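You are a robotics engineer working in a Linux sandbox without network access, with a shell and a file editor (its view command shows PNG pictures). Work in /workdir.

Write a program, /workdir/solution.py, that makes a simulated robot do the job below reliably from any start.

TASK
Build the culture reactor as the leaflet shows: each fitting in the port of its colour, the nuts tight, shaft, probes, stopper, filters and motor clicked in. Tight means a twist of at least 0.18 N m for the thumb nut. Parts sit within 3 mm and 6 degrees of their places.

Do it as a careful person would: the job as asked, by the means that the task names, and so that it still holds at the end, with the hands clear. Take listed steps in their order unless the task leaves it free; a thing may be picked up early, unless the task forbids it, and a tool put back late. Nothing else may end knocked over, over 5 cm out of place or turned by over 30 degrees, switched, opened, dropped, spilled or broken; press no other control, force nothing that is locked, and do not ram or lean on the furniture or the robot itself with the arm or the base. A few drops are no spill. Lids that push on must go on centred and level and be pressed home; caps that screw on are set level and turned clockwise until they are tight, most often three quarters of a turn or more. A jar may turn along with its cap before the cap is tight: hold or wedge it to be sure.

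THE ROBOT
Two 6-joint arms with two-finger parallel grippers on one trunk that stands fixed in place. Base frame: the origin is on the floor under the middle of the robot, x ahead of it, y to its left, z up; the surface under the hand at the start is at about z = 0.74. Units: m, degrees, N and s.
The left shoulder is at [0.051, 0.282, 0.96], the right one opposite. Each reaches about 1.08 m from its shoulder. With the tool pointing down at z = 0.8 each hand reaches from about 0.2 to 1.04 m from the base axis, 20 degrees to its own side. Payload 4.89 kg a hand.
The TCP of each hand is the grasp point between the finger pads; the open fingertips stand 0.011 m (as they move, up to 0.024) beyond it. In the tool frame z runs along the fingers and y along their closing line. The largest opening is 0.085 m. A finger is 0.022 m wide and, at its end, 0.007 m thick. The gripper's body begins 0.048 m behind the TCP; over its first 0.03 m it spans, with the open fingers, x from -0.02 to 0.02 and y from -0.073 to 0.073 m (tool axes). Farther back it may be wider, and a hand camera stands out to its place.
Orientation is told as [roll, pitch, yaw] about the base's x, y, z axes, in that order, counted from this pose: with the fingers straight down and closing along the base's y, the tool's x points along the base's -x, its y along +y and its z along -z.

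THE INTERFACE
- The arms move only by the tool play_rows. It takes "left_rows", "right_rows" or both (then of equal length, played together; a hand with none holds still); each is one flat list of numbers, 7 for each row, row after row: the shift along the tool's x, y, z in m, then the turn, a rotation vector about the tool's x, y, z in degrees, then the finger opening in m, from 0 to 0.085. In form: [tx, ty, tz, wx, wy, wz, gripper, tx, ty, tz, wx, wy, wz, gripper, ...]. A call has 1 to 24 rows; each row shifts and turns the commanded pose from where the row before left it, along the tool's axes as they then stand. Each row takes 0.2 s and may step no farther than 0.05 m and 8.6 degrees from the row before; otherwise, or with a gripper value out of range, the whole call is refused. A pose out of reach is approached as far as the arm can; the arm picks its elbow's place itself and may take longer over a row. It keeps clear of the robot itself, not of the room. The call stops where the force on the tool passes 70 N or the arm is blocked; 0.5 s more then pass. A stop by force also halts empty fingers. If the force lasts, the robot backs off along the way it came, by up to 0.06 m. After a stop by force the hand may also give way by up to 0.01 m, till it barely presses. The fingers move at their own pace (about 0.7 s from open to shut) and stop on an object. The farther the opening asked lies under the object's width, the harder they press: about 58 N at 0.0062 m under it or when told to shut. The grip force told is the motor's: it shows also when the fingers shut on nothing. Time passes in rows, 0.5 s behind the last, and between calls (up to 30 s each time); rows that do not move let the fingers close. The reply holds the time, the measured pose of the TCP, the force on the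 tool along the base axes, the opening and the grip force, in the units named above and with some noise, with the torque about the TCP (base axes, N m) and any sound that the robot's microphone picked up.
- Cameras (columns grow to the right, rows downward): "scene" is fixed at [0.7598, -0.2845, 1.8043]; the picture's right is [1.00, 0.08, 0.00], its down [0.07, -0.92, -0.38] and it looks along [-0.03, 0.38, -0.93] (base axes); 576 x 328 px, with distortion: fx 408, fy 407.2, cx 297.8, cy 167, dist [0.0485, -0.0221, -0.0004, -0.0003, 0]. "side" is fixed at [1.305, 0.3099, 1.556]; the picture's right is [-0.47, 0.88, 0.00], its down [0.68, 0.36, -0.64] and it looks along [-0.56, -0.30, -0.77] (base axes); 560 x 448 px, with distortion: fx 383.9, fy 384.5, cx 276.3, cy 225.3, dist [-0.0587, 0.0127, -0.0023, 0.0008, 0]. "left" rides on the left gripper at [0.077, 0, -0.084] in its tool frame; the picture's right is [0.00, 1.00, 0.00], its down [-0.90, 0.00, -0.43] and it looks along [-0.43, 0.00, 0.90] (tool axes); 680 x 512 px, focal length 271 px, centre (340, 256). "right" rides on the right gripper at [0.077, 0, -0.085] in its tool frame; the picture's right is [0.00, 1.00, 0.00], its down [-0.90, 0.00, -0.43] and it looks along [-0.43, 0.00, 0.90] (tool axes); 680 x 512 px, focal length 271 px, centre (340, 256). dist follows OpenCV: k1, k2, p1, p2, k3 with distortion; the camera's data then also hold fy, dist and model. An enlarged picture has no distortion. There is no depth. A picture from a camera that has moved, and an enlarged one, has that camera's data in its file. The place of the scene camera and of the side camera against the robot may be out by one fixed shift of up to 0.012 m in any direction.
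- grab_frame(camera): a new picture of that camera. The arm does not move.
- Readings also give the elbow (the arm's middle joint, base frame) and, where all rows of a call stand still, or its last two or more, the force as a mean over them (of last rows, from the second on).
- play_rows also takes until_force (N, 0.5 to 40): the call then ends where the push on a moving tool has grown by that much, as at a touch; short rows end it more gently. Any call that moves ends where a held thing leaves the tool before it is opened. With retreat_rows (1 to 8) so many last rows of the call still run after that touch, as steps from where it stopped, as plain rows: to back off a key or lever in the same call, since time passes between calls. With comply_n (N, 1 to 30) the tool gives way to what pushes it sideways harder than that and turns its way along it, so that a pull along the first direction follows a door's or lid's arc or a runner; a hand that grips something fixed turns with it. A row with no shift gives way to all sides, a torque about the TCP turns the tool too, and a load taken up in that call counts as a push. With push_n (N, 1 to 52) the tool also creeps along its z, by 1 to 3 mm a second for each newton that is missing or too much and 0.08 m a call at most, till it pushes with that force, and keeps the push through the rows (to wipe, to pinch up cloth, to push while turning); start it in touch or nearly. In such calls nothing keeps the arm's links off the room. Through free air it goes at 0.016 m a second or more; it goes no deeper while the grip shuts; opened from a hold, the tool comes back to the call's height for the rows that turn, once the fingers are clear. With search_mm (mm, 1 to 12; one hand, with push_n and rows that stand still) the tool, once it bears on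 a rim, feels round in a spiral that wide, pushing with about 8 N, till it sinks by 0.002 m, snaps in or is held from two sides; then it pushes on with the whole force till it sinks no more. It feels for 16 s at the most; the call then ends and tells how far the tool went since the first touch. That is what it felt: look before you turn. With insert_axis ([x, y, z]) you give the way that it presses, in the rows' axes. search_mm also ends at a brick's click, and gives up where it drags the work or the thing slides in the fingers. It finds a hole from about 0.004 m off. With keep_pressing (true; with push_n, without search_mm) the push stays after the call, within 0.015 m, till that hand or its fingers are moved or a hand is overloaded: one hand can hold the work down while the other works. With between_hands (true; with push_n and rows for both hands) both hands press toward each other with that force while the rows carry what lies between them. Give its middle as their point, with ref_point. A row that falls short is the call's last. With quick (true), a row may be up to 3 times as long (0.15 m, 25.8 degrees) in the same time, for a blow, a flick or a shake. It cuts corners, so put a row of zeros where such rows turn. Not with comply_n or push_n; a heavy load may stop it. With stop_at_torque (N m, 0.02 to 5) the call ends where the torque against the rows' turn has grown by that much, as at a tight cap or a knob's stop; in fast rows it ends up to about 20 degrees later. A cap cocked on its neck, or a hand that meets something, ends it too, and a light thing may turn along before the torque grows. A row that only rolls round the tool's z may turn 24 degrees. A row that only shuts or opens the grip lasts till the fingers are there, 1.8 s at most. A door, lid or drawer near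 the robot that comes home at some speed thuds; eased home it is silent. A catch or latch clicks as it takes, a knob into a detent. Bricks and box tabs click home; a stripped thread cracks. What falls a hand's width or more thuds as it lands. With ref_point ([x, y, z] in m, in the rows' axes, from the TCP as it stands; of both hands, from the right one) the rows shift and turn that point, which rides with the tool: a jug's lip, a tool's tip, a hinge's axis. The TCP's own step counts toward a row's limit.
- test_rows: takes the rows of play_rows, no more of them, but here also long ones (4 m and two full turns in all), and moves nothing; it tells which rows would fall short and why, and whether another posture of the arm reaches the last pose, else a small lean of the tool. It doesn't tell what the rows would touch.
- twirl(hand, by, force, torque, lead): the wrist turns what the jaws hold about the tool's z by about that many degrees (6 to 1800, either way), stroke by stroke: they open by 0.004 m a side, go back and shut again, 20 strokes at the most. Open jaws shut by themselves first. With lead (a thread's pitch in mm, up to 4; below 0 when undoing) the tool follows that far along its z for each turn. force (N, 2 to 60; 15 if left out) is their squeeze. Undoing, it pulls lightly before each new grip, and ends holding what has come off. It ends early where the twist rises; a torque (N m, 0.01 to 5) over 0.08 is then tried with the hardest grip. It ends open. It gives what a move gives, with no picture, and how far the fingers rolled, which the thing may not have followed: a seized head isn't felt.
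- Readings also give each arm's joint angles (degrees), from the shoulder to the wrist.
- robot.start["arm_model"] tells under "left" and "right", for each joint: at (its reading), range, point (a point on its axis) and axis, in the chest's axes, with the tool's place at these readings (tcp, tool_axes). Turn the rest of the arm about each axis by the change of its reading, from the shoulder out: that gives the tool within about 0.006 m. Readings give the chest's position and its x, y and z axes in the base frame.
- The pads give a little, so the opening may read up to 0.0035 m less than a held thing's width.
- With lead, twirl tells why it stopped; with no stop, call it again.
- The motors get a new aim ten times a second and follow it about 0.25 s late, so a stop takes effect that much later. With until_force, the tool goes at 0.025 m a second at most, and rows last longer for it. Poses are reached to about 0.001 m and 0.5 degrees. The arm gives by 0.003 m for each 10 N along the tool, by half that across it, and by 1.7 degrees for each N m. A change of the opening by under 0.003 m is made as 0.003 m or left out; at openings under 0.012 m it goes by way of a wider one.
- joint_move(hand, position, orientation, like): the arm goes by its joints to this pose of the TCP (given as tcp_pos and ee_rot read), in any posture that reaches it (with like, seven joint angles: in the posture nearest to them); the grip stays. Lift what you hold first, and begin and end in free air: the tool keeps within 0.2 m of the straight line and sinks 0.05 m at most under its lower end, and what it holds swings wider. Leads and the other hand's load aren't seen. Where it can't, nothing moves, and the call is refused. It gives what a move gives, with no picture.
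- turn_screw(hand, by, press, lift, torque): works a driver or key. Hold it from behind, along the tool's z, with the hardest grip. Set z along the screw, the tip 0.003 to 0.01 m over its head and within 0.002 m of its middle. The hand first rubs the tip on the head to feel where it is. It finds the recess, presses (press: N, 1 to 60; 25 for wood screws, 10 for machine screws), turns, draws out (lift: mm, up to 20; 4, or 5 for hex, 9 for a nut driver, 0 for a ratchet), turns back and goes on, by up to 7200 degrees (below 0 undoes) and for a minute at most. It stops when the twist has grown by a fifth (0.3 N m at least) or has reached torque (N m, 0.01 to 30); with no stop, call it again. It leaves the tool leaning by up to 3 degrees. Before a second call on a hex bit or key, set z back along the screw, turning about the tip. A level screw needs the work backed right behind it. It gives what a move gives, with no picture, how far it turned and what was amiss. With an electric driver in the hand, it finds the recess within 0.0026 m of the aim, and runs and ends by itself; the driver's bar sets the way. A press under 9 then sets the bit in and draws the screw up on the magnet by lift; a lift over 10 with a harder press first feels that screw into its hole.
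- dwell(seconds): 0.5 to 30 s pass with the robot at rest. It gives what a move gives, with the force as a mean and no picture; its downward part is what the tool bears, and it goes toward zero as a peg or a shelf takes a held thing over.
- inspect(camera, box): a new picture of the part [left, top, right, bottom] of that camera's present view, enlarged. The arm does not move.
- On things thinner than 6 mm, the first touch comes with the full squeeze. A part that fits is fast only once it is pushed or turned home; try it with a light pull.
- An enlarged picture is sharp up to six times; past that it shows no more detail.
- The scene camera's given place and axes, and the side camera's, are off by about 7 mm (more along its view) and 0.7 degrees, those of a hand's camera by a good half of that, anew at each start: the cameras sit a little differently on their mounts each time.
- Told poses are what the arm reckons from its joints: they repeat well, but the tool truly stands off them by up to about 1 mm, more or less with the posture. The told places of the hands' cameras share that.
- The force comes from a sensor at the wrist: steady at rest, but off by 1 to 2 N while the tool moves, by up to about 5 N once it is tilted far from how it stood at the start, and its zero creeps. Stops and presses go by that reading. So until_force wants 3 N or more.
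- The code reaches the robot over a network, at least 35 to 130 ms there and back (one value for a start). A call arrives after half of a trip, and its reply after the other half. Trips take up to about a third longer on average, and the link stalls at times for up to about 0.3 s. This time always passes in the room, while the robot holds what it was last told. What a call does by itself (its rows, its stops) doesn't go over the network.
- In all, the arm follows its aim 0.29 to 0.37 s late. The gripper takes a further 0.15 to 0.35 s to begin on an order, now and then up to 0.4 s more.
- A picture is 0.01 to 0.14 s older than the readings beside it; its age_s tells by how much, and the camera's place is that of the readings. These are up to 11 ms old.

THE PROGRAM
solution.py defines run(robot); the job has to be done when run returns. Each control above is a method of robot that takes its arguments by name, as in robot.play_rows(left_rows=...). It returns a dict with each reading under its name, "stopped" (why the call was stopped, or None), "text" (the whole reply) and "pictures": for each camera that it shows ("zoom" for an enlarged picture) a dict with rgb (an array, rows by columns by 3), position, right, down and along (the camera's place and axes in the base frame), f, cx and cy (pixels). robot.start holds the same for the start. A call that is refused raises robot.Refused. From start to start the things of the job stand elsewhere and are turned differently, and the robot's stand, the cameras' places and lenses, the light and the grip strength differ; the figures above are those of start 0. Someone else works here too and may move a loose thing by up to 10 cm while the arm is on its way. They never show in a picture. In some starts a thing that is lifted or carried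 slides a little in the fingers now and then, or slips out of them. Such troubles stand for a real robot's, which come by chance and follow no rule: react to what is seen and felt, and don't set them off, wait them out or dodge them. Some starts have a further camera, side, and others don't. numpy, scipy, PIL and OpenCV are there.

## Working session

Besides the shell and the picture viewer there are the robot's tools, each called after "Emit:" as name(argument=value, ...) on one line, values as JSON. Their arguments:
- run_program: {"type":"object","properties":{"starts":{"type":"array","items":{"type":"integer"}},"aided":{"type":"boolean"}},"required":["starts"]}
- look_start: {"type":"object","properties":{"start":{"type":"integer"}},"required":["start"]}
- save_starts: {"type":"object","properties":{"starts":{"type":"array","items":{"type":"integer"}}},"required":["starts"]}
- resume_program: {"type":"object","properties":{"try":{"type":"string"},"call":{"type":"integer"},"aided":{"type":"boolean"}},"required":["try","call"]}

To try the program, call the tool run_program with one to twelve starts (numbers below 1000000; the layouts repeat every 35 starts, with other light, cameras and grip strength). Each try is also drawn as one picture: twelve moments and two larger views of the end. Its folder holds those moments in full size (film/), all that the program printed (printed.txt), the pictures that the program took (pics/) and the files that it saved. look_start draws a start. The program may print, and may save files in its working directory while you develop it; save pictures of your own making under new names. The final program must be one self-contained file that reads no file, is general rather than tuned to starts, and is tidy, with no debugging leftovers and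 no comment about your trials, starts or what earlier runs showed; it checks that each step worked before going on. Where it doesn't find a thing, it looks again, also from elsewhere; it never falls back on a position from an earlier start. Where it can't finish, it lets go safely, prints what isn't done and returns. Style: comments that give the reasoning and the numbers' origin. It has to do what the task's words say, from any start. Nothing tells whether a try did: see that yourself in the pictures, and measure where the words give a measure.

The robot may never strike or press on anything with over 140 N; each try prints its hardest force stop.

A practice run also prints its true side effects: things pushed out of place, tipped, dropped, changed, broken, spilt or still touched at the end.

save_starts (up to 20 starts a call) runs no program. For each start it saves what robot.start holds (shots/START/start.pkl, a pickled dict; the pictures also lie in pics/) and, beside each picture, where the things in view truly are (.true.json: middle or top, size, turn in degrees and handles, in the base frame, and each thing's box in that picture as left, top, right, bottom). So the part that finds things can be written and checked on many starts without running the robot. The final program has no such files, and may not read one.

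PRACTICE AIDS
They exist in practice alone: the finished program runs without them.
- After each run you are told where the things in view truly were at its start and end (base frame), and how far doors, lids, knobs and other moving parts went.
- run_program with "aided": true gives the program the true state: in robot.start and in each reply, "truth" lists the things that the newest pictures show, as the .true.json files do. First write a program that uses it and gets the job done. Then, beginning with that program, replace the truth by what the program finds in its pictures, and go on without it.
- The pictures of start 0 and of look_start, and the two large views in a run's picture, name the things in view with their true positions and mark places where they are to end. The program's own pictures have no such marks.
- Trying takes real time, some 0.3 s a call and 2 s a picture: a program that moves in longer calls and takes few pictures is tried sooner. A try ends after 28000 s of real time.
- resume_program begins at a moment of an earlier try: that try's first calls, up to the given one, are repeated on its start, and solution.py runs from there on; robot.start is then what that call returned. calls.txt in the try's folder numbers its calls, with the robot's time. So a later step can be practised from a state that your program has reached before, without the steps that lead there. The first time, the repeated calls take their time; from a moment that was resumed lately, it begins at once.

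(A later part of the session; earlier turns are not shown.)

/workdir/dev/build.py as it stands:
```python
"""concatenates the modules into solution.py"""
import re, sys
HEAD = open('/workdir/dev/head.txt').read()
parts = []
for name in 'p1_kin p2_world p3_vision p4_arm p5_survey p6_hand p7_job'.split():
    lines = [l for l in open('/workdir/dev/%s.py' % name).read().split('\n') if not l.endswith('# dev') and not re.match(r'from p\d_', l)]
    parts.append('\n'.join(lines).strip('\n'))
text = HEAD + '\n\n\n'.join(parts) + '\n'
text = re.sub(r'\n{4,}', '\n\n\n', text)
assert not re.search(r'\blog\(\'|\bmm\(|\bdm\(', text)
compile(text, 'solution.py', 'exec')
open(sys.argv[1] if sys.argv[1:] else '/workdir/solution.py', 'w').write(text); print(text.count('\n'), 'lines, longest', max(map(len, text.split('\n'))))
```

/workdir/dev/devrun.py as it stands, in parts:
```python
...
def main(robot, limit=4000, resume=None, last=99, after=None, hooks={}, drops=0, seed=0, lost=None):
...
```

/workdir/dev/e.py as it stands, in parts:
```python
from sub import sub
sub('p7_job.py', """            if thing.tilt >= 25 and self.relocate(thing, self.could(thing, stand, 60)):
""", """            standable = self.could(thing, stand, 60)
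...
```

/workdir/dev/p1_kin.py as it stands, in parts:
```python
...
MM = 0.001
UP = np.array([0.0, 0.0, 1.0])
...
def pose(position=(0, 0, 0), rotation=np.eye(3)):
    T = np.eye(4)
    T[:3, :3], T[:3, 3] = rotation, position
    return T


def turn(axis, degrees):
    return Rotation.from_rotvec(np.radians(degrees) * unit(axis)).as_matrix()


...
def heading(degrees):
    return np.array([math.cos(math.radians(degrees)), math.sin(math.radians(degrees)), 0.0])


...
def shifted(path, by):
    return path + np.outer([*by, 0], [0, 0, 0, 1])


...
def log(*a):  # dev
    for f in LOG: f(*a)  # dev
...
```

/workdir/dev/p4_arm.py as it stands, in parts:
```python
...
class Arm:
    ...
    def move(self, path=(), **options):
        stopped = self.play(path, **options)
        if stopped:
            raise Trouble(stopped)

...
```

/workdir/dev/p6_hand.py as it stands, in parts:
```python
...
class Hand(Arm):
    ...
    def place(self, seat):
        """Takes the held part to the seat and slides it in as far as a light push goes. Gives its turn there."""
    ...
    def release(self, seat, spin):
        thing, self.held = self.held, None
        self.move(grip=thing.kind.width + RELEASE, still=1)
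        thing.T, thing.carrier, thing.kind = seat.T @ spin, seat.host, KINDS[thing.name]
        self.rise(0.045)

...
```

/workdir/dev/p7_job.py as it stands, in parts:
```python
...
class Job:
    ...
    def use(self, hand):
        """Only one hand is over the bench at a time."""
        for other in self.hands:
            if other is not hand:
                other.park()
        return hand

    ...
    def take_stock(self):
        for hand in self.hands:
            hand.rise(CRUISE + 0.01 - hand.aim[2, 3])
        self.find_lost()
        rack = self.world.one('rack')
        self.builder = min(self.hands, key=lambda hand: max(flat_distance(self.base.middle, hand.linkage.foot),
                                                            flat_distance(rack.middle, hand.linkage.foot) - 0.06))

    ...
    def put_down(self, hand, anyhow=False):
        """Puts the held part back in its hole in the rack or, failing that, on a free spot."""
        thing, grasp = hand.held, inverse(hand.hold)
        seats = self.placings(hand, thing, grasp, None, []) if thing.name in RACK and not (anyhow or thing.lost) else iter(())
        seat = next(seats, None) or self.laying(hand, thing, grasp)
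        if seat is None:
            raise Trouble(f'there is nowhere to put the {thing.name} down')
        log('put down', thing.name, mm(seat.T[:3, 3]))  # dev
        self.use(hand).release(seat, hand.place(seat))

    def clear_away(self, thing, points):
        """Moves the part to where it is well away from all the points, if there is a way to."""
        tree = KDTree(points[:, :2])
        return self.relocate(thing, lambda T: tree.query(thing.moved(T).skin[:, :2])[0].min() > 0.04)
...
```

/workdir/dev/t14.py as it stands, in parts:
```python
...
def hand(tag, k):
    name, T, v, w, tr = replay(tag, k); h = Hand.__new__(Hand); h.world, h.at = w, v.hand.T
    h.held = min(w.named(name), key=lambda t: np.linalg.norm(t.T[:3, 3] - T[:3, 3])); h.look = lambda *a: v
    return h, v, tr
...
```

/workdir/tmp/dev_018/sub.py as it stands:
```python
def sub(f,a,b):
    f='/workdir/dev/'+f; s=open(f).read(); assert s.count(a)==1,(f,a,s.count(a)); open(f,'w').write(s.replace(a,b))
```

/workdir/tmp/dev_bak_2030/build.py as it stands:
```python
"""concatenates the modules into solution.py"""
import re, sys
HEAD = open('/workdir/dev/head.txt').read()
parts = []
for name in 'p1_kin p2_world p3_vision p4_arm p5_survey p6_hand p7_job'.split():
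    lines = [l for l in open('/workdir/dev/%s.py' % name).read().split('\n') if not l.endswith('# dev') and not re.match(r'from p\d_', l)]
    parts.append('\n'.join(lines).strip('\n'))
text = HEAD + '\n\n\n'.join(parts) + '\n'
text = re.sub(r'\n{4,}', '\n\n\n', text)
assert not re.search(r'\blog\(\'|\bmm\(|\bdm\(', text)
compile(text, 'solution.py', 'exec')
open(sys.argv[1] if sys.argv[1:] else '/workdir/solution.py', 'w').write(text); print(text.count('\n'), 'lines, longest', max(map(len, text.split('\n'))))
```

```bash
cd /workdir/log; grep -n "stage 5" -A45 043_start169/log.txt | grep -v " off \|risen" | cut -c1-260 | head -50; cat ../dev/p2_world.py | sed -n 330,492p
```

```text
137:265/426s == stage 5 head plate cpu 92
138-269/431s fit head plate [986.4, 259.3, 752.0] by [-0.4, 0.6, 0.0] tilt 0.0 agree 0.93 #37
139-269/431s pick head plate lean 12 [2.3, -0.8, 39.1]
140-272/433s fit head plate [986.5, 259.3, 752.1] by [0.0, -0.1, 0.0] tilt 0.0 agree 0.90 #38
143-275/439s   opening 0.0
145-277/442s TROUBLE the fingers did not close on the head plate as they should
146-319/498s   check base 0.52 1130.8
147-319/498s   check rack 0.57 984.5
148-319/498s   check holder 0.71 281.1
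149-319/498s   hunt head plate 0.69
150-332/522s survey [('rack', [677.6, -47.2]), ('base', [784.1, 176.2]), ('leafl', [1166.0, 131.8]), ('holde', [605.0, 52.2]), ('head ', [931.4, 275.2])]  []
151-332/522s clutter []
152-335/527s fit head plate [933.7, 275.5, 752.0] by [2.3, 0.3, 0.0] tilt 0.0 agree 0.92 #39
153-335/527s pick head plate lean 0 [0.0, 0.0, 37.4]
154-338/530s fit head plate [933.7, 275.4, 752.1] by [-0.1, -0.2, 0.1] tilt 0.0 agree 0.82 #40
157-341/535s grip 31.6 ([-0.4, -0.6, 0.3], [0.1, 0.1, 0.0]) [-2.3 -1.   4.3]
159-346/542s hold 0.77 ([0.1, -0.6, 0.5], [0.4, -0.3, -0.2]) slid 0.77 ([0.1, -0.5, 0.6], [0.5, -0.4, -0.2]) #41
160-348/548s sight base ([-0.2, 1.0, 0.0], [0.0, 0.0, 0.1]) agree 0.94 of 246 #42
162-349/549s   down 50.0 ([0.2, 0.2, 49.9], [-0.0, -0.0, -0.2]) [-0.1 -1.1 -3.5] None 
164-350/551s   down 41.0 ([0.1, 0.4, 41.3], [-0.0, 0.1, 0.3]) [ 0.  -0.5 -3.7] None 
166-351/554s     stop [784.2, 177.3, 887.7] aim [-0.2, -0.6, -3.1] [-0.6 -0.3 -2.7] [ 0.03 -0.08  0.03] stopped in row 3 (left hand): the force on the tool changed by as much as was asked; the c
167-351/554s   down -2.5 ([0.2, -0.1, 0.5], [-0.0, -0.0, 0.3]) [-0.6 -0.3 -2.7] STOP 
169-355/558s confirm head plate [0.2, 0.1, 0.0] agree 0.83 1345.6 #43
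170-355/558s == stage 6 thumb nut cpu 102
171-359/562s   rests 0.57 0.57 differ 0
172-359/562s fit thumb nut [571.2, 181.6, 749.0] by [-0.2, 0.2, 0.0] tilt 0.0 agree 0.57 #44
173-359/562s pick thumb nut lean 0 [0.0, 0.0, 29.0]
174-362/566s fit thumb nut [571.3, 181.6, 749.3] by [0.1, -0.0, 0.3] tilt 0.0 agree 0.69 #45
177-365/571s grip 25.5 ([0.4, 0.5, -0.0], [-0.1, -0.2, 0.2]) [-0.3  0.1 -0.4]
179-369/578s hold 0.78 ([-0.2, 0.0, -0.5], [0.3, 0.1, -0.0]) slid 0.78 ([-0.2, -0.2, -0.7], [0.2, -0.0, 0.2]) #46
180-371/579s sight base ([0.1, -1.0, 0.0], [0.0, 0.0, -0.1]) agree 0.70 of 163 #47
182-372/581s   down 28.0 ([0.1, -0.9, 27.6], [0.1, -0.1, -0.2]) [-1.  -0.5 -0.9] None 
def motor_shape():
    shape = Shape().turned([(0, 19.3), (78, 19.3), (80, 17.3), (80, 8), (83, 8)])
    return shape.rim(32, 19.3).rim(52.5, 19.3).rim(65, 19.3).rim(80, 17.3)


KINDS = {
    'stirrer shaft': Kind(shaft_shape(), 10, (94, 102), (54, 66), lean=60),  # too heavy to hold level by its end
    'steel impeller': Kind(impeller_shape(6, 0), 18, (11.5,), period=60),
    'spacer sleeve': Kind(ring_shape(8.5, 20, 7), 17, (4,)),
    'plastic impeller': Kind(impeller_shape(3, 40), 18, (11.5,), period=120),
    'head plate': Kind(plate_shape(), 32, (13.8,), lean=45, period=360),
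    'thumb nut': Kind(nut_shape(), 26, (5,), count=3),
    'drive coupling': Kind(ring_shape(10, 18, 6.8), 20, (4.5,)),
    'blanking stopper': Kind(stopper_shape(), 18, (13, 16, 19), lean=60, tilt=90),
    'temperature probe': Kind(probe_shape(60, 'yellow'), 18, (74, 80), lean=60),
    'oxygen probe': Kind(probe_shape(70, 'blue'), 18, (84, 90), lean=60),
    'acidity probe': Kind(probe_shape(70, 'red'), 18, (84, 90), lean=60),
    'vent condenser': Kind(condenser_shape(), 22, (55, 61), lean=60),
    'air pipe': Kind(air_pipe_shape(), 15, (96, 104), lean=60),
    'filter': Kind(filter_shape(), 25, (6, 9, 12.5), lean=60, tilt=90, count=2),
    'motor': Kind(motor_shape(), 38.6, (36, 45, 56), tilt=90),
}

# The rack's two rows of holes, 47 mm apart; the parts in them stand 4 mm above the bench.
RACK = {'stirrer shaft': (46, 23.5), 'air pipe': (0, 23.5), 'oxygen probe': (-46, 23.5),
        'temperature probe': (46, -23.5), 'acidity probe': (0, -23.5), 'vent condenser': (-46, -23.5)}
RACK_FLOOR, RACK_TOP = 4, 39
HOLDER_TOP, HOLDER_HOLES = 18, ((-42, 6.5), (0, 3.5), (42, 3.5))
SHELVES = {'base': 20, 'head plate': PLATE_TOP, 'rack': RACK_TOP, 'holder': HOLDER_TOP}  # tops that a part can lie on


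def rack_shape():
    shape = Shape().block((-68, -44, 0), (68, 44, RACK_TOP))
    for name, at in RACK.items():
        shape.rim(RACK_TOP, 5.5 if name == 'stirrer shaft' else 6.5, at)
    return shape


def holder_shape():
    shape = Shape().block((-62, -20, 0), (62, 20, HOLDER_TOP))
    for x, r in HOLDER_HOLES:
        shape.rim(HOLDER_TOP, r, (x, 0))
    return shape


# ---------------------------------------------------------------- what stands where

class Thing:
    def __init__(self, name, shape, T=np.eye(4), carrier=None, lost=False):
        self.name, self.shape, self.T, self.kind = name, shape, T, KINDS.get(name)
        self.carrier = carrier  # the thing that it sits in and moves with
        self.lost = lost  # whether it has to be looked for

    @property
    def middle(self):
        return apply(self.T, self.shape.ball[0])

    @property
    def tilt(self):
        return angle(self.T[:3, 2], UP)

    @property
    def skin(self):
        return apply(self.T, self.shape.skin)

    @property
    def foot(self):
        """The point under its middle on the level that it lies on."""
        return np.r_[self.middle[:2], max(self.skin[:, 2].min(), TABLE)]

    @property
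    def perched(self):
        """Whether it lies on top of something."""
        return self.tilt > 25 and self.foot[2] > TABLE + 4 * MM

    @property
    def shelf(self):
        """Points all over its broad top."""
        return self.skin[np.abs(self.shape.skin[:, 2] - SHELVES[self.name] * MM) < 0.1 * MM]

    def moved(self, T):
        return Thing(self.name, self.shape, T)


def rack_place(name):
    return pose(np.array([*RACK[name], RACK_FLOOR]) * MM)


class World:
    """All things begin as lost, on the floor under the robot where they are in nothing's way."""

    def __init__(self):
        beam = Shape(margin=20).block((-100, -550, 800), (160, 550, 1000), edges=False)  # carries the two arms
        rack = Thing('rack', rack_shape(), lost=True)
        furniture = {'base': base_shape(), 'leaflet': leaflet_shape(), 'holder': holder_shape()}
        self.things = [Thing('robot', beam), rack, *[Thing(name, shape, lost=True) for name, shape in furniture.items()]]
        for name, kind in KINDS.items():
            self.things += [Thing(name, kind.shape, rack_place(name), rack) if name in RACK else
                            Thing(name, kind.shape, lost=True) for _ in range(kind.count)]
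        self.bench = None  # corners of the bench's top

    def named(self, name):
        return [t for t in self.things if t.name == name]

    def one(self, name):
        return self.named(name)[0]

    def shelves(self):
        """The bench and the other level tops, each as points that span it."""
        border = np.linspace(self.bench, np.roll(self.bench, 1, 0), 25).reshape(-1, 2)
        return [np.c_[border, [TABLE] * len(border)], *[t.shelf for t in self.things if t.name in SHELVES and not t.lost]]

    def inside_bench(self, points):
        """How far each point is from the bench's edge; below 0 beyond it."""
        sides = ConvexHull(self.bench).equations
        return -(np.asarray(points)[..., :2] @ sides[:, :2].T + sides[:, 2]).max(-1)

    def laden(self, thing):
        """The thing and all that it carries."""
        return [thing, *[t for other in self.things if other.carrier is thing for t in self.laden(other)]]

    def whole(self, thing):
        """A copy of the thing in one piece with all that it carries, and the things that are not part of it."""
        shape, parts = Shape(), self.laden(thing)
        for part in parts:
            shape.add(part.shape, inverse(thing.T) @ part.T)
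        return Thing(thing.name, shape, thing.T), self.apart_from(*parts)

    def move(self, thing, T):
        change = T @ inverse(thing.T)
        for part in self.laden(thing):
            part.T = change @ part.T

    def apart_from(self, *things):
        return [t for t in self.things if t not in things]

    def near(self, points, reach, ignore):
        things = self.apart_from(*ignore)
        reaches = np.array([[t.shape.ball[1] + t.shape.margin + reach] for t in things])
        return list(itertools.compress(things, within(np.array([t.middle for t in things]), bounds(points), reaches)))

    def clearance(self, points, ignore, cap):
        """Distance of each point from the nearest thing, up to `cap`. The bench's height is known better than
        the things' places, so it is counted as 2 mm farther off."""
        flat = points.reshape(-1, 3)
        room = np.minimum(flat[:, 2] - TABLE + 2 * MM, cap)
        for thing in self.near(flat, cap, ignore):
            margin = thing.shape.margin
            room = np.minimum(room, thing.shape.distance(apply(inverse(thing.T), flat), cap + margin) - margin)
        return room.reshape(points.shape[:-1])

    def room(self, shape, path, ignore, cap=0.02):
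        """The least clearance of the shape in each of the poses."""
        skins = shape.skin @ path[:, :3, :3].transpose(0, 2, 1) + path[:, None, :3, 3]
        room = self.clearance(skins, ignore, cap).min(1)
        slim = [t.skin for t in self.near(skins.reshape(-1, 3), cap, ignore) if not t.shape.margin]
        if slim:  # a stud could pass between the shape's points, so the things' points are tried as well
            slim = np.concatenate(slim)
            for k, (T, skin) in enumerate(zip(path, skins)):
                points = slim[within(slim, bounds(skin), cap)]
                if len(points) and room[k] > 0:
                    room[k] = min(room[k], shape.distance(apply(inverse(T), points), cap).min())
        return room
```

```bash
cd /workdir/log; sed -n 149,230p 043_start173/log.txt | grep -v " off \|risen" | cut -c1-240; ls 043_start173 | tr '\n' ' '; ls ../runs/043_start173/pics | wc -l
```

```text
208/339s == stage 5 head plate cpu 81
214/352s fit head plate [1059.3, 518.5, 752.0] by [-0.4, -0.3, 0.0] tilt 0.0 agree 0.92 #33
214/352s pick head plate lean 30 [-5.4, -2.0, 39.7]
218/362s fit head plate [1059.1, 518.6, 752.0] by [-0.2, 0.1, 0.0] tilt 0.0 agree 0.89 #34
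221/367s grip 31.6 ([0.5, 0.2, -0.4], [0.0, 0.4, -0.1]) [-1.6 -1.7 -0.5]
227/380s hold 0.78 ([0.0, 0.3, 0.1], [-0.6, 0.2, 0.2]) slid 0.79 ([0.1, 0.5, 0.6], [-0.1, -0.0, 0.3]) #35
229/384s sight base ([-0.4, 0.1, -0.0], [0.0, 0.0, -0.0]) agree 0.02 of 38 #36
229/384s TROUBLE the base is not where it was
274/451s   check rack 0.49 895.7
274/451s   check head plate 0.82 36.9
274/451s   check holder 0.78 282.9
274/451s   hunt base 0.47 0.01 0.02 0.01
287/483s   found thumb nut [652.5, 347.7, 749.0] tilt 0 gain 0.102
287/483s survey [('rack', [794.8, 7.9]), ('base', [845.5, 227.5]), ('leafl', [1239.1, 204.0]), ('holde', [675.5, 124.0]), ('head ', [833.3, 306.3])] LOST ['thumb nut']
290/491s   rests 0.74 0.75 differ 0
290/491s fit thumb nut [651.7, 347.6, 749.0] by [-0.9, -0.1, 0.0] tilt 0.0 agree 0.74 #37
290/491s clutter [[1122.0, 280.0, 740.0], [624.0, 277.0, 740.0], [636.0, 175.0, 740.0], [696.0, 166.0, 740.0], [651.0, 199.0, 777.7], [1173.0, 316.0, 740.0], [918.0, 643.0, 740.0], [1116.0, 601.0, 740.0]]
300/512s   scrutiny thumb nut False [1119.0, 257.5, 752.8] tilt 90 agree 0.00
300/512s   scrutiny thumb nut True [1119.2, 257.5, 749.9] tilt 8 agree 0.00
300/512s scrutinised [1122.0, 280.0, 740.0] 0.00
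310/536s   scrutiny thumb nut False [621.0, 254.5, 752.8] tilt 90 agree 0.00
310/536s   scrutiny thumb nut False [612.8, 281.5, 789.1] tilt 52 agree 0.11
310/536s   scrutiny thumb nut True [621.2, 254.5, 749.9] tilt 8 agree 0.00
310/536s   scrutiny thumb nut True [641.9, 287.2, 790.1] tilt 45 agree 0.49
310/536s scrutinised [624.0, 277.0, 740.0] 0.46 #38 #39 #40
327/572s TROUBLE the base is not where it was
369/636s   check rack 0.56 969.7
369/636s   check head plate 0.81 39.7
369/636s   check holder 0.76 194.3
369/636s   hunt base 0.45 0.02 0.04 0.05
382/670s   found thumb nut [1061.4, 317.5, 749.0] tilt 0 gain 0.115
382/670s survey [('rack', [794.8, 7.9]), ('base', [845.1, 227.7]), ('leafl', [1239.1, 204.0]), ('holde', [675.5, 124.0]), ('head ', [833.1, 307.8])]  []
386/682s   rests 0.00 0.00 differ 90
386/682s fit thumb nut [1058.4, 305.5, 749.0] by [-3.0, -12.0, 0.0] tilt 0.0 agree 0.00 #41
386/682s clutter [[894.0, 625.0, 740.0], [870.0, 511.0, 740.0], [834.0, 553.0, 740.0], [948.0, 607.0, 740.0], [960.0, 535.0, 740.0], [873.0, 562.0, 740.0], [1212.0, 355.0, 740.0], [996.0, 559.0, 740.0]]
396/702s   scrutiny thumb nut False [891.0, 602.5, 752.8] tilt 90 agree 0.00
396/702s   scrutiny thumb nut False [898.3, 636.2, 793.1] tilt 90 agree 0.42
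396/702s   scrutiny thumb nut True [891.2, 602.5, 749.9] tilt 8 agree 0.00
396/702s   scrutiny thumb nut True [896.4, 635.5, 789.6] tilt 89 agree 0.32
396/702s scrutinised [894.0, 625.0, 740.0] 0.42 #42 #43 #44
413/736s TROUBLE the base is not where it was
443/790s   check rack 0.42 780.7
443/790s   check head plate 0.76 58.0
443/790s   check holder 0.80 308.7
443/790s   hunt base 0.43 0.03 0.02 0.05
456/823s   found thumb nut [947.2, 264.2, 749.0] tilt 0 gain 0.066
456/823s   found thumb nut [1061.4, 317.5, 749.0] tilt 0 gain 0.063
456/823s survey [('rack', [794.8, 7.9]), ('base', [845.5, 227.6]), ('leafl', [1239.1, 204.0]), ('holde', [675.5, 124.0]), ('head ', [834.7, 307.0])]  []
459/831s   rests 0.72 0.72 differ 0
459/831s fit thumb nut [947.6, 260.2, 749.0] by [0.4, -3.9, 0.0] tilt 0.0 agree 0.72 #45
462/835s   rests 0.75 0.75 differ 0
462/835s fit thumb nut [1061.5, 317.2, 749.0] by [0.1, -0.3, 0.0] tilt 0.0 agree 0.75 #46
462/835s clutter [[786.0, 487.0, 740.0], [1194.0, 331.0, 740.0], [1233.0, 457.0, 740.0], [1113.0, 283.0, 740.0], [780.0, -17.0, 779.0], [1089.0, 1.0, 740.0], [963.0, -110.0, 740.0], [783.0, -38.0, 740.0]]
480/865s TROUBLE the base is not where it was
525/931s   check rack 0.50 877.7
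525/931s   check head plate 0.69 37.3
525/931s   check holder 0.72 250.7
525/931s   hunt base 0.46 0.03 0.01 0.02
538/963s   found thumb nut [941.3, 419.4, 749.0] tilt 0 gain 0.099
538/963s   found thumb nut [652.3, 347.7, 749.0] tilt 0 gain 0.082
538/963s survey [('rack', [794.8, 7.9]), ('base', [845.3, 228.0]), ('leafl', [1239.1, 204.0]), ('holde', [675.5, 124.0]), ('head ', [834.7, 308.5])]  []
541/970s   rests 0.70 0.70 differ 0
541/970s fit thumb nut [941.1, 418.8, 749.0] by [-0.2, -0.6, 0.0] tilt 0.0 agree 0.70 #47
544/976s   rests 0.72 0.72 differ 0
544/976s fit thumb nut [651.8, 347.5, 749.0] by [-0.5, -0.1, -0.0] tilt 0.0 agree 0.72 #48
544/976s clutter [[624.0, 265.0, 740.0], [1110.0, 289.0, 740.0], [630.0, 169.0, 740.0], [1236.0, 409.0, 740.0], [663.0, 424.0, 740.0], [912.0, 571.0, 740.0], [795.0, -11.0, 779.0], [822.0, 577.0, 740.0]]
560/1001s TROUBLE the base is not where it was
590/1052s   check rack 0.60 850.7
590/1052s   check head plate 0.65 58.0
590/1052s   check holder 0.78 266.0
590/1052s   hunt base 0.28 0.03 0.03 0.04
603/1082s   found thumb nut [652.1, 348.0, 749.0] tilt 0 gain 0.079
603/1082s   found thumb nut [768.4, -43.3, 749.0] tilt 0 gain 0.055
603/1082s   found thumb nut [790.5, 77.5, 749.0] tilt 0 gain 0.038
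603/1082s survey [('rack', [794.8, 7.9]), ('base', [845.3, 228.0]), ('leafl', [1239.1, 204.0]), ('holde', [675.5, 124.0]), ('head ', [835.5, 308.9])] LOST ['base']
606/1090s   rests 0.73 0.73 differ 0
606/1090s fit thumb nut [651.8, 347.6, 748.9] by [-0.3, -0.5, -0.1] tilt 0.0 agree 0.73 #49
001.jpg 002.jpg 003.jpg 004.jpg 005.jpg 006.jpg 007.jpg 008.jpg 009.jpg 010.jpg 011.jpg 012.jpg 013.jpg 014.jpg 015.jpg 016.jpg 017.jpg 018.jpg 019.jpg 020.jpg 021.jpg 022.jpg 023.jpg 024.jpg 025.jpg 026.jpg 027.jpg 028.jpg 029.jpg 030.jpg 031.jpg 032.jpg 033.jpg 034.jpg 035.jpg 036.jpg 037.jpg 038.jpg 039.jpg 040.jpg 041.jpg 042.jpg 043.jpg 044.jpg 045.jpg 046.jpg 047.jpg 048.jpg 049.jpg 050.jpg 051.jpg 052.jpg 053.jpg 054.jpg 055.jpg 056.jpg 057.jpg 058.jpg 059.jpg 060.jpg 061.jpg 062.jpg 063.jpg 064.jpg 065.jpg 066.jpg 067.jpg 068.jpg 069.jpg 070.jpg 071.jpg 072.jpg 073.jpg 074.jpg 075.jpg 076.jpg 077.jpg 078.jpg 079.jpg 080.jpg 081.jpg 082.jpg 083.jpg 084.jpg 085.jpg 086.jpg 087.jpg 088.jpg 089.jpg 090.jpg 091.jpg 092.jpg 1.pkl 2.pkl 3.pkl 4.pkl 5.pkl log.txt sv1.pkl sv10.pkl sv2.pkl sv3.pkl sv4.pkl sv5.pkl sv6.pkl sv7.pkl sv8.pkl sv9.pkl v001.pkl v002.pkl v003.pkl v004.pkl v005.pkl v006.pkl v007.pkl v008.pkl v009.pkl v010.pkl v011.pkl v012.pkl v013.pkl v014.pkl v015.pkl v016.pkl v017.pkl v018.pkl v019.pkl v020.pkl v021.pkl v022.pkl v023.pkl v024.pkl v025.pkl v026.pkl v027.pkl v028.pkl v029.pkl v030.pkl v031.pkl v032.pkl v033.pkl v034.pkl v035.pkl v036.pkl v037.pkl v038.pkl v039.pkl v040.pkl v041.pkl v042.pkl v043.pkl v044.pkl v045.pkl v046.pkl v047.pkl v048.pkl v049.pkl v050.pkl v051.pkl v052.pkl v053.pkl v054.pkl v055.pkl v056.pkl v057.pkl v058.pkl v059.pkl v060.pkl v061.pkl v062.pkl v063.pkl v064.pkl v065.pkl v066.pkl v067.pkl v068.pkl v069.pkl v070.pkl v071.pkl v072.pkl v073.pkl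 v074.pkl v075.pkl v076.pkl v077.pkl v078.pkl v079.pkl v080.pkl v081.pkl v082.pkl v083.pkl v084.pkl v085.pkl v086.pkl v087.pkl v088.pkl v089.pkl v090.pkl v091.pkl v092.pkl 620
```

```bash
cd /workdir/dev; cat > e1.py <<'EOF'
from sub import sub
sub('p7_job.py', """                for hand in self.hands:
                    if hand.held and hand.held.lost:  # it is somewhere in the hand, and is best seen on the bench
                        self.put_down(hand)
""", """                for hand in self.hands:  # what has slid far is best seen on the bench, and the plate blocks the view
                    if hand.held and (hand.held.lost or hand.held.name in BIG and self.base.lost):
                        self.put_down(hand)
""")
EOF
./py e1.py
cat > exp4.py <<'EOF'
import os, random
import p1_kin
from p7_job import *
def hooks():
    tag = os.path.basename(os.getcwd()); rng = random.Random(tag)
    d = rng.uniform(15, 50); way = rng.uniform(0, 360); yaw = rng.uniform(-1, 1) * d / 4
    def hook(job, R):
        T = shifted(job.base.T @ pose(rotation=turn(UP, yaw)), d * MM * heading(way))
        job.world.move(job.base, T); p1_kin.log('CORRUPT %.0f mm %.1f deg' % (d, yaw))
    return {4: hook}
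EOF
cat > /workdir/solution.py <<'EOF'
import sys; sys.path.insert(0,'/workdir/dev')
import devrun, exp4
def run(robot): devrun.main(robot, 4200, hooks=exp4.hooks(), last=5)
EOF
```

```text
(no output)
```

Emit:
run_program(starts=[173,170,174,179])

```text
start 173: the program ran to its end; ended at 676 s after 417 calls; force stops 0; side effects: none; picture: runs/044_start173/film.png
truly, at the start (base frame, m): reactor base middle [0.911, 0.208, 0.806], turned -116.0 degrees; steel impeller middle [0.783, 0.33, 0.75], turned -123.0 degrees; spacer sleeve middle [0.734, 0.257, 0.75], turned -155.0 degrees; plastic impeller middle [0.836, 0.379, 0.75], turned 40.0 degrees; drive coupling middle [0.821, -0.129, 0.749], turned -28.0 degrees; head plate middle [1.059, 0.518, 0.752], turned 21.0 degrees; air pipe middle [0.815, -0.004, 0.804], turned -120.0 degrees; vent condenser middle [0.796, 0.06, 0.787], turned -120.0 degrees; stirrer shaft middle [0.793, -0.044, 0.804], turned -120.0 degrees; thumb nut middle [0.652, 0.348, 0.749], turned 35.0 degrees; thumb nut middle [1.061, 0.317, 0.749], turned 64.0 degrees; thumb nut middle [0.941, 0.419, 0.749], turned 93.0 degrees; acidity probe middle [0.774, 0.02, 0.799], turned -120.0 degrees; oxygen probe middle [0.838, 0.036, 0.799], turned -120.0 degrees; temperature probe middle [0.751, -0.02, 0.794], turned -120.0 degrees; blanking stopper middle [0.628, 0.271, 0.749], turned -126.0 degrees
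truly, at the end (base frame, m): reactor base middle [0.845, 0.227, 0.806], turned -115.0 degrees; steel impeller middle [0.845, 0.227, 0.795], turned -151.0 degrees; spacer sleeve middle [0.845, 0.228, 0.814], turned -167.0 degrees; plastic impeller middle [0.848, 0.229, 0.834], turned 25.0 degrees; drive coupling middle [0.821, -0.129, 0.749], turned -28.0 degrees; head plate middle [0.857, 0.222, 0.862], turned -115.0 degrees; air pipe middle [0.815, -0.004, 0.804], turned -120.0 degrees; vent condenser middle [0.796, 0.06, 0.787], turned -120.0 degrees; stirrer shaft middle [0.845, 0.227, 0.828], turned -105.0 degrees; thumb nut middle [0.652, 0.348, 0.749], turned 35.0 degrees; thumb nut middle [1.061, 0.317, 0.749], turned 64.0 degrees; thumb nut middle [0.941, 0.419, 0.749], turned 93.0 degrees; acidity probe middle [0.774, 0.02, 0.799], turned -120.0 degrees; oxygen probe middle [0.838, 0.036, 0.799], turned -120.0 degrees; temperature probe middle [0.751, -0.02, 0.794], turned -120.0 degrees; blanking stopper middle [0.628, 0.271, 0.749], turned -126.0 degrees
steel impeller, attempt 1: the steel impeller is not where it was
head plate, attempt 1: the base is not where it was

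start 170: the program ran to its end; ended at 446 s after 285 calls; force stops 0; side effects: none; picture: runs/044_start170/film.png
truly, at the start (base frame, m): reactor base middle [0.804, 0.11, 0.806], turned -138.0 degrees; steel impeller middle [0.662, 0.164, 0.75], turned 48.0 degrees; spacer sleeve middle [0.854, 0.293, 0.75], turned -13.0 degrees; plastic impeller middle [0.747, 0.336, 0.75], turned 73.0 degrees; drive coupling middle [0.81, -0.218, 0.749], turned 169.0 degrees; head plate middle [1.0, 0.278, 0.752], turned 130.0 degrees; air pipe middle [0.715, -0.08, 0.804], turned -126.0 degrees; vent condenser middle [0.703, -0.014, 0.787], turned -126.0 degrees; stirrer shaft middle [0.688, -0.117, 0.804], turned -126.0 degrees; thumb nut middle [0.798, 0.305, 0.749], turned 11.0 degrees; thumb nut middle [0.856, 0.368, 0.749], turned -30.0 degrees; thumb nut middle [0.718, 0.217, 0.749], turned -110.0 degrees; acidity probe middle [0.676, -0.051, 0.799], turned -126.0 degrees; oxygen probe middle [0.742, -0.042, 0.799], turned -126.0 degrees; temperature probe middle [0.649, -0.089, 0.794], turned -126.0 degrees; blanking stopper middle [0.858, -0.038, 0.749], turned -81.0 degrees
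truly, at the end (base frame, m): reactor base middle [0.804, 0.11, 0.806], turned -138.0 degrees; steel impeller middle [0.805, 0.11, 0.795], turned 37.0 degrees; spacer sleeve middle [0.805, 0.11, 0.814], turned -19.0 degrees; plastic impeller middle [0.807, 0.112, 0.834], turned 51.0 degrees; drive coupling middle [0.81, -0.218, 0.749], turned 169.0 degrees; head plate middle [0.813, 0.1, 0.862], turned -138.0 degrees; air pipe middle [0.715, -0.08, 0.804], turned -126.0 degrees; vent condenser middle [0.703, -0.014, 0.787], turned -126.0 degrees; stirrer shaft middle [0.804, 0.11, 0.828], turned -108.0 degrees; thumb nut middle [0.798, 0.305, 0.749], turned 11.0 degrees; thumb nut middle [0.856, 0.368, 0.749], turned -30.0 degrees; thumb nut middle [0.718, 0.217, 0.749], turned -110.0 degrees; acidity probe middle [0.676, -0.051, 0.799], turned -126.0 degrees; oxygen probe middle [0.742, -0.042, 0.799], turned -126.0 degrees; temperature probe middle [0.649, -0.089, 0.794], turned -126.0 degrees; blanking stopper middle [0.858, -0.038, 0.749], turned -81.0 degrees
head plate, attempt 1: the base is not where it was

start 174: the program ran to its end; ended at 457 s after 281 calls; force stops 0; side effects: none; picture: runs/044_start174/film.png
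truly, at the start (base frame, m): reactor base middle [0.816, 0.159, 0.806], turned 53.0 degrees; steel impeller middle [0.682, 0.391, 0.75], turned -8.0 degrees; spacer sleeve middle [0.567, 0.186, 0.75], turned 95.0 degrees; plastic impeller middle [0.746, 0.323, 0.75], turned 94.0 degrees; drive coupling middle [0.503, -0.114, 0.749], turned 26.0 degrees; head plate middle [0.977, 0.351, 0.752], turned -177.0 degrees; air pipe middle [0.699, 0.015, 0.804], turned -135.0 degrees; vent condenser middle [0.698, 0.081, 0.787], turned -135.0 degrees; stirrer shaft middle [0.667, -0.018, 0.804], turned -135.0 degrees; thumb nut middle [0.669, 0.252, 0.749], turned -103.0 degrees; thumb nut middle [0.813, 0.494, 0.749], turned 117.0 degrees; thumb nut middle [0.981, 0.57, 0.749], turned 95.0 degrees; acidity probe middle [0.665, 0.049, 0.799], turned -135.0 degrees; oxygen probe middle [0.732, 0.048, 0.799], turned -135.0 degrees; temperature probe middle [0.633, 0.016, 0.794], turned -135.0 degrees; blanking stopper middle [0.675, -0.115, 0.749], turned -28.0 degrees
truly, at the end (base frame, m): reactor base middle [0.816, 0.159, 0.806], turned 53.0 degrees; steel impeller middle [0.816, 0.159, 0.795], turned -39.0 degrees; spacer sleeve middle [0.815, 0.159, 0.814], turned 104.0 degrees; plastic impeller middle [0.817, 0.162, 0.834], turned 83.0 degrees; drive coupling middle [0.503, -0.114, 0.749], turned 26.0 degrees; head plate middle [0.805, 0.167, 0.862], turned 53.0 degrees; air pipe middle [0.699, 0.015, 0.804], turned -135.0 degrees; vent condenser middle [0.698, 0.081, 0.787], turned -135.0 degrees; stirrer shaft middle [0.816, 0.159, 0.828], turned -118.0 degrees; thumb nut middle [0.669, 0.252, 0.749], turned -103.0 degrees; thumb nut middle [0.813, 0.494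, 0.749], turned 117.0 degrees; thumb nut middle [0.981, 0.57, 0.749], turned 95.0 degrees; acidity probe middle [0.665, 0.049, 0.799], turned -135.0 degrees; oxygen probe middle [0.732, 0.048, 0.799], turned -135.0 degrees; temperature probe middle [0.633, 0.016, 0.794], turned -135.0 degrees; blanking stopper middle [0.675, -0.115, 0.749], turned -28.0 degrees
head plate, attempt 1: the base is not where it was

start 179: the program ran to its end; ended at 687 s after 420 calls; force stops 0; side effects: none; picture: runs/044_start179/film.png
truly, at the start (base frame, m): reactor base middle [0.888, 0.058, 0.806], turned 133.0 degrees; steel impeller middle [0.615, 0.091, 0.75], turned 9.0 degrees; spacer sleeve middle [0.939, 0.242, 0.75], turned 25.0 degrees; plastic impeller middle [0.967, -0.075, 0.75], turned 180.0 degrees; drive coupling middle [0.972, -0.195, 0.749], turned -47.0 degrees; head plate middle [1.107, 0.273, 0.752], turned 28.0 degrees; air pipe middle [0.768, -0.163, 0.804], turned -136.0 degrees; vent condenser middle [0.768, -0.096, 0.787], turned -136.0 degrees; stirrer shaft middle [0.735, -0.194, 0.804], turned -136.0 degrees; thumb nut middle [0.69, 0.086, 0.749], turned 126.0 degrees; thumb nut middle [0.782, 0.197, 0.749], turned -55.0 degrees; thumb nut middle [0.7, 0.206, 0.749], turned 140.0 degrees; acidity probe middle [0.735, -0.128, 0.799], turned -136.0 degrees; oxygen probe middle [0.801, -0.131, 0.799], turned -136.0 degrees; temperature probe middle [0.701, -0.16, 0.794], turned -136.0 degrees; blanking stopper middle [0.515, 0.051, 0.749], turned -146.0 degrees
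truly, at the end (base frame, m): reactor base middle [0.811, 0.125, 0.806], turned 130.0 degrees; steel impeller middle [0.81, 0.125, 0.795], turned 11.0 degrees; spacer sleeve middle [0.811, 0.125, 0.814], turned 13.0 degrees; plastic impeller middle [0.808, 0.124, 0.834], turned -140.0 degrees; drive coupling middle [0.972, -0.195, 0.749], turned -47.0 degrees; head plate middle [0.801, 0.117, 0.862], turned 130.0 degrees; air pipe middle [0.768, -0.163, 0.804], turned -136.0 degrees; vent condenser middle [0.768, -0.096, 0.787], turned -136.0 degrees; stirrer shaft middle [0.811, 0.125, 0.828], turned -117.0 degrees; thumb nut middle [0.69, 0.086, 0.749], turned 126.0 degrees; thumb nut middle [0.839, 0.341, 0.749], turned -44.0 degrees; thumb nut middle [0.7, 0.206, 0.749], turned 140.0 degrees; acidity probe middle [0.735, -0.128, 0.799], turned -136.0 degrees; oxygen probe middle [0.801, -0.131, 0.799], turned -136.0 degrees; temperature probe middle [0.701, -0.16, 0.794], turned -136.0 degrees; blanking stopper middle [0.515, 0.051, 0.749], turned -146.0 degrees
head plate, attempt 1: the base is not where it was
head plate, attempt 2: the head plate cannot be put in as it is held
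head plate, attempt 3: the fingers did not close on the head plate as they should
```

```bash
cd /workdir/dev; ./py build.py; cd /workdir/log; grep -n "stage 5" -A90 044_start179/log.txt | grep -v " off \|risen" | cut -c1-220 | head -70
```

```text
2442 lines, longest 140
154:213/368s == stage 5 head plate cpu 82
155-216/372s fit head plate [1108.6, 273.8, 752.1] by [0.9, -0.5, 0.1] tilt 0.0 agree 0.79 #33
156-216/372s pick head plate lean 45 [-6.3, 5.3, 38.2]
157-219/375s fit head plate [1108.2, 273.6, 752.1] by [-0.3, -0.2, 0.0] tilt 0.0 agree 0.72 #34
160-222/380s grip 31.6 ([-0.0, -0.3, 0.0], [-0.0, -0.1, 0.1]) [2.7 0.3 0.6]
162-227/389s hold 0.69 ([0.8, -0.1, 0.2], [0.1, 0.0, 0.3]) slid 0.69 ([0.6, -0.2, 0.3], [0.2, -0.1, 0.2]) #35
163-229/395s sight base ([0.2, -0.1, 0.0], [0.0, 0.0, 0.0]) agree 0.05 of 2206 #36
164-229/395s TROUBLE the base is not where it was
165-229/395s put down head plate [930.0, 250.0, 740.0]
166-233/401s hold 0.19 ([0.2, 0.9, 1.1], [0.1, 0.5, -1.0]) SLID 0.58 ([-4.4, 0.3, -0.2], [-0.5, 13.6, 4.1]) #37
167-233/401s TROUBLE the head plate cannot be put in as it is held
168-233/401s put down head plate [927.9, 250.0, 747.4]
169-236/407s hold 0.65 ([0.3, 0.3, 0.4], [-0.2, -0.1, 0.0]) slid 0.65 ([0.4, 0.2, 0.4], [-0.2, -0.1, -0.0]) #38
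171-237/412s   down 12.0 ([0.2, 0.1, 12.2], [-0.1, -0.1, -0.0]) [ 2.1  0.7 -2.6] None 
173-238/413s   down 3.0 ([0.0, 0.1, 3.7], [0.0, 0.1, 0.0]) [ 1.8  0.5 -1.7] None 
175-239/414s   down -2.5 ([0.1, 0.6, -2.0], [-0.0, 0.1, -0.0]) [ 1.9  0.4 -1.2] None 
177-286/479s   check rack 0.63 822.0
178-286/479s   check head plate 0.39 431.1
179-286/479s   check holder 0.77 251.1
180-286/479s   hunt base 0.52
181-299/504s survey [('rack', [753.0, -143.9]), ('base', [811.9, 126.2]), ('leafl', [1222.1, 67.8]), ('holde', [677.0, -16.5]), ('head ', [921.2, 259.4])]  []
182-299/504s clutter [[1008.0, 265.0, 740.0], [1002.0, 262.0, 747.4]]
183-315/529s base [811.3, 125.6, 740.0] 129.83 ([-0.7, -0.6, 0.0], [0.0, 0.0, 0.1]) agree 0.64 0.43 ([1.1, 3.3, 9.1], [0.3, -0.3, 0.2]) #39 #40 #41 #42 #43
184-318/534s fit head plate [922.9, 261.8, 760.7] by [1.7, 2.4, -0.0] tilt 10.0 agree 0.66 #44
185-318/534s pick head plate lean 12 [-2.4, -0.4, 39.1]
186-321/538s fit head plate [923.0, 261.7, 760.7] by [0.1, -0.1, -0.0] tilt 10.0 agree 0.52 #45
189-324/543s   opening 0.0
191-326/547s TROUBLE the fingers did not close on the head plate as they should
192-368/604s   check base 0.56 1309.8
193-368/604s   check rack 0.57 934.2
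194-368/604s   check holder 0.75 316.2
195-368/604s   hunt head plate 0.70
196-381/626s survey [('rack', [753.0, -143.9]), ('base', [811.3, 125.6]), ('leafl', [1222.1, 67.8]), ('holde', [677.0, -16.5]), ('head ', [912.1, 267.7])]  []
197-381/626s clutter []
198-397/651s base [811.3, 125.5, 740.0] 129.88 ([0.0, -0.1, 0.0], [0.0, 0.0, 0.1]) agree 0.65 0.44 ([0.8, 3.1, 9.1], [0.2, -0.2, 0.1]) #46 #47 #48 #49 #50
199-400/656s fit head plate [913.0, 268.0, 752.0] by [1.0, 0.3, 0.0] tilt 0.0 agree 0.91 #51
200-400/656s pick head plate lean 0 [-0.0, 0.0, 37.4]
201-403/659s fit head plate [913.0, 267.9, 752.1] by [-0.1, -0.1, 0.1] tilt 0.0 agree 0.85 #52
204-406/664s grip 31.9 ([-0.2, 0.0, 0.2], [0.1, -0.0, -0.0]) [-0.3 -0.1  0.4]
206-411/672s hold 0.72 ([0.8, -0.1, 0.6], [0.2, 0.0, 0.1]) slid 0.72 ([0.8, -0.1, 0.7], [0.2, 0.1, 0.1]) #53
207-413/677s sight base ([-0.3, -0.1, 0.0], [0.0, 0.0, 0.1]) agree 0.85 of 434 #54
209-414/679s   down 50.0 ([0.9, -0.3, 50.6], [0.0, 0.2, -0.1]) [ 0.2  1.  -1.8] None 
211-415/680s   down 41.0 ([-0.0, -0.1, 40.9], [0.0, 0.2, -0.1]) [ 0.1  0.6 -2.1] None 
213-416/683s     stop [810.2, 125.6, 887.4] aim [-0.7, 0.3, -3.6] [ 0.2  0.6 -1.5] [-0.14 -0.02  0.01] stopped in row 3 (left hand): the force on the tool changed by as much as was asked; the c
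214-416/683s   down -2.5 ([-0.0, 0.0, 0.4], [-0.0, -0.3, -0.1]) [ 0.2  0.6 -1.5] STOP 
216-420/687s confirm head plate [0.2, 0.2, 1.2] agree 0.75 1384.0 #55
217-420/687s end cpu 121 mem 481
```

```bash
cd /workdir; wc -l solution.py; sed -n 1,60p solution.py; grep -n "log(\|# dev\|open(\|pickle\|import " solution.py; ./dev/py -m pyflakes solution.py 2>&1 | head
```

```text
2442 solution.py
"""Builds the culture reactor in the order of its leaflet.

The program keeps a model of everything on the bench. It finds the things by fitting their outlines to pictures of
the hand cameras, and plans each grasp and move against the model. One arm builds; the other only hands over what
lies out of reach. Each part is measured before it is gripped, again in the fingers and once more in its seat, and
whatever has been moved or has slipped is looked for anew.
"""
import contextlib
import functools
import itertools
import math

import cv2
import numpy as np
from scipy.ndimage import minimum_filter1d
from scipy.spatial import ConvexHull, KDTree
from scipy.spatial.transform import Rotation

MM = 0.001
UP = np.array([0.0, 0.0, 1.0])
TABLE = 0.74  # height of the bench, from the task's description


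# ---------------------------------------------------------------- poses
# A pose is a 4 x 4 matrix; a stack of them is a path.

def pose(position=(0, 0, 0), rotation=np.eye(3)):
    T = np.eye(4)
    T[:3, :3], T[:3, 3] = rotation, position
    return T


def turn(axis, degrees):
    return Rotation.from_rotvec(np.radians(degrees) * unit(axis)).as_matrix()


def unit(v):
    v = np.asarray(v, float)
    return v / np.maximum(np.linalg.norm(v, axis=-1, keepdims=True), 1e-12)


def heading(degrees):
    return np.array([math.cos(math.radians(degrees)), math.sin(math.radians(degrees)), 0.0])


def bearing(v):
    return math.degrees(math.atan2(v[1], v[0]))


def angle(a, b):
    return math.degrees(math.acos(np.clip(unit(a) @ unit(b), -1, 1)))


def wrap(degrees):
    return (degrees + 180) % 360 - 180


def inverse(T):
    return pose(-T[:3, :3].T @ T[:3, 3], T[:3, :3].T)

8:import contextlib
9:import functools
10:import itertools
11:import math
13:import cv2
14:import numpy as np
15:from scipy.ndimage import minimum_filter1d
16:from scipy.spatial import ConvexHull, KDTree
17:from scipy.spatial.transform import Rotation
735:        logs = np.log(cv2.GaussianBlur(self.rgb, (0, 0), 1).astype(np.float32) + 8)
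python3.13: No module named pyflakes
```

```bash
cd /workdir/dev; cat > e1.py <<'EOF'
from sub import sub
sub('p7_job.py', """        self.use(hand).release(seat, hand.place(seat))

    def clear_away""", """        self.use(hand).release(seat, hand.place(seat))
        if thing.name in BIG and thing.tilt > 2:  # set down askew, the plate slides as it settles
            thing.lost = True

    def clear_away""")
EOF
./py e1.py; ./py build.py; ./py t7.py 3 2>&1 | tail -5; cp /workdir/solution.py /workdir/tmp/cand_045.py
```

```text
2444 lines, longest 140
3 left cpu 35 rows 1890 head  22 | MOVE blank l 105 | blank 52 | filte 30 | MOVE filte l 90 | filte 30 | MOVE motor l 60
```

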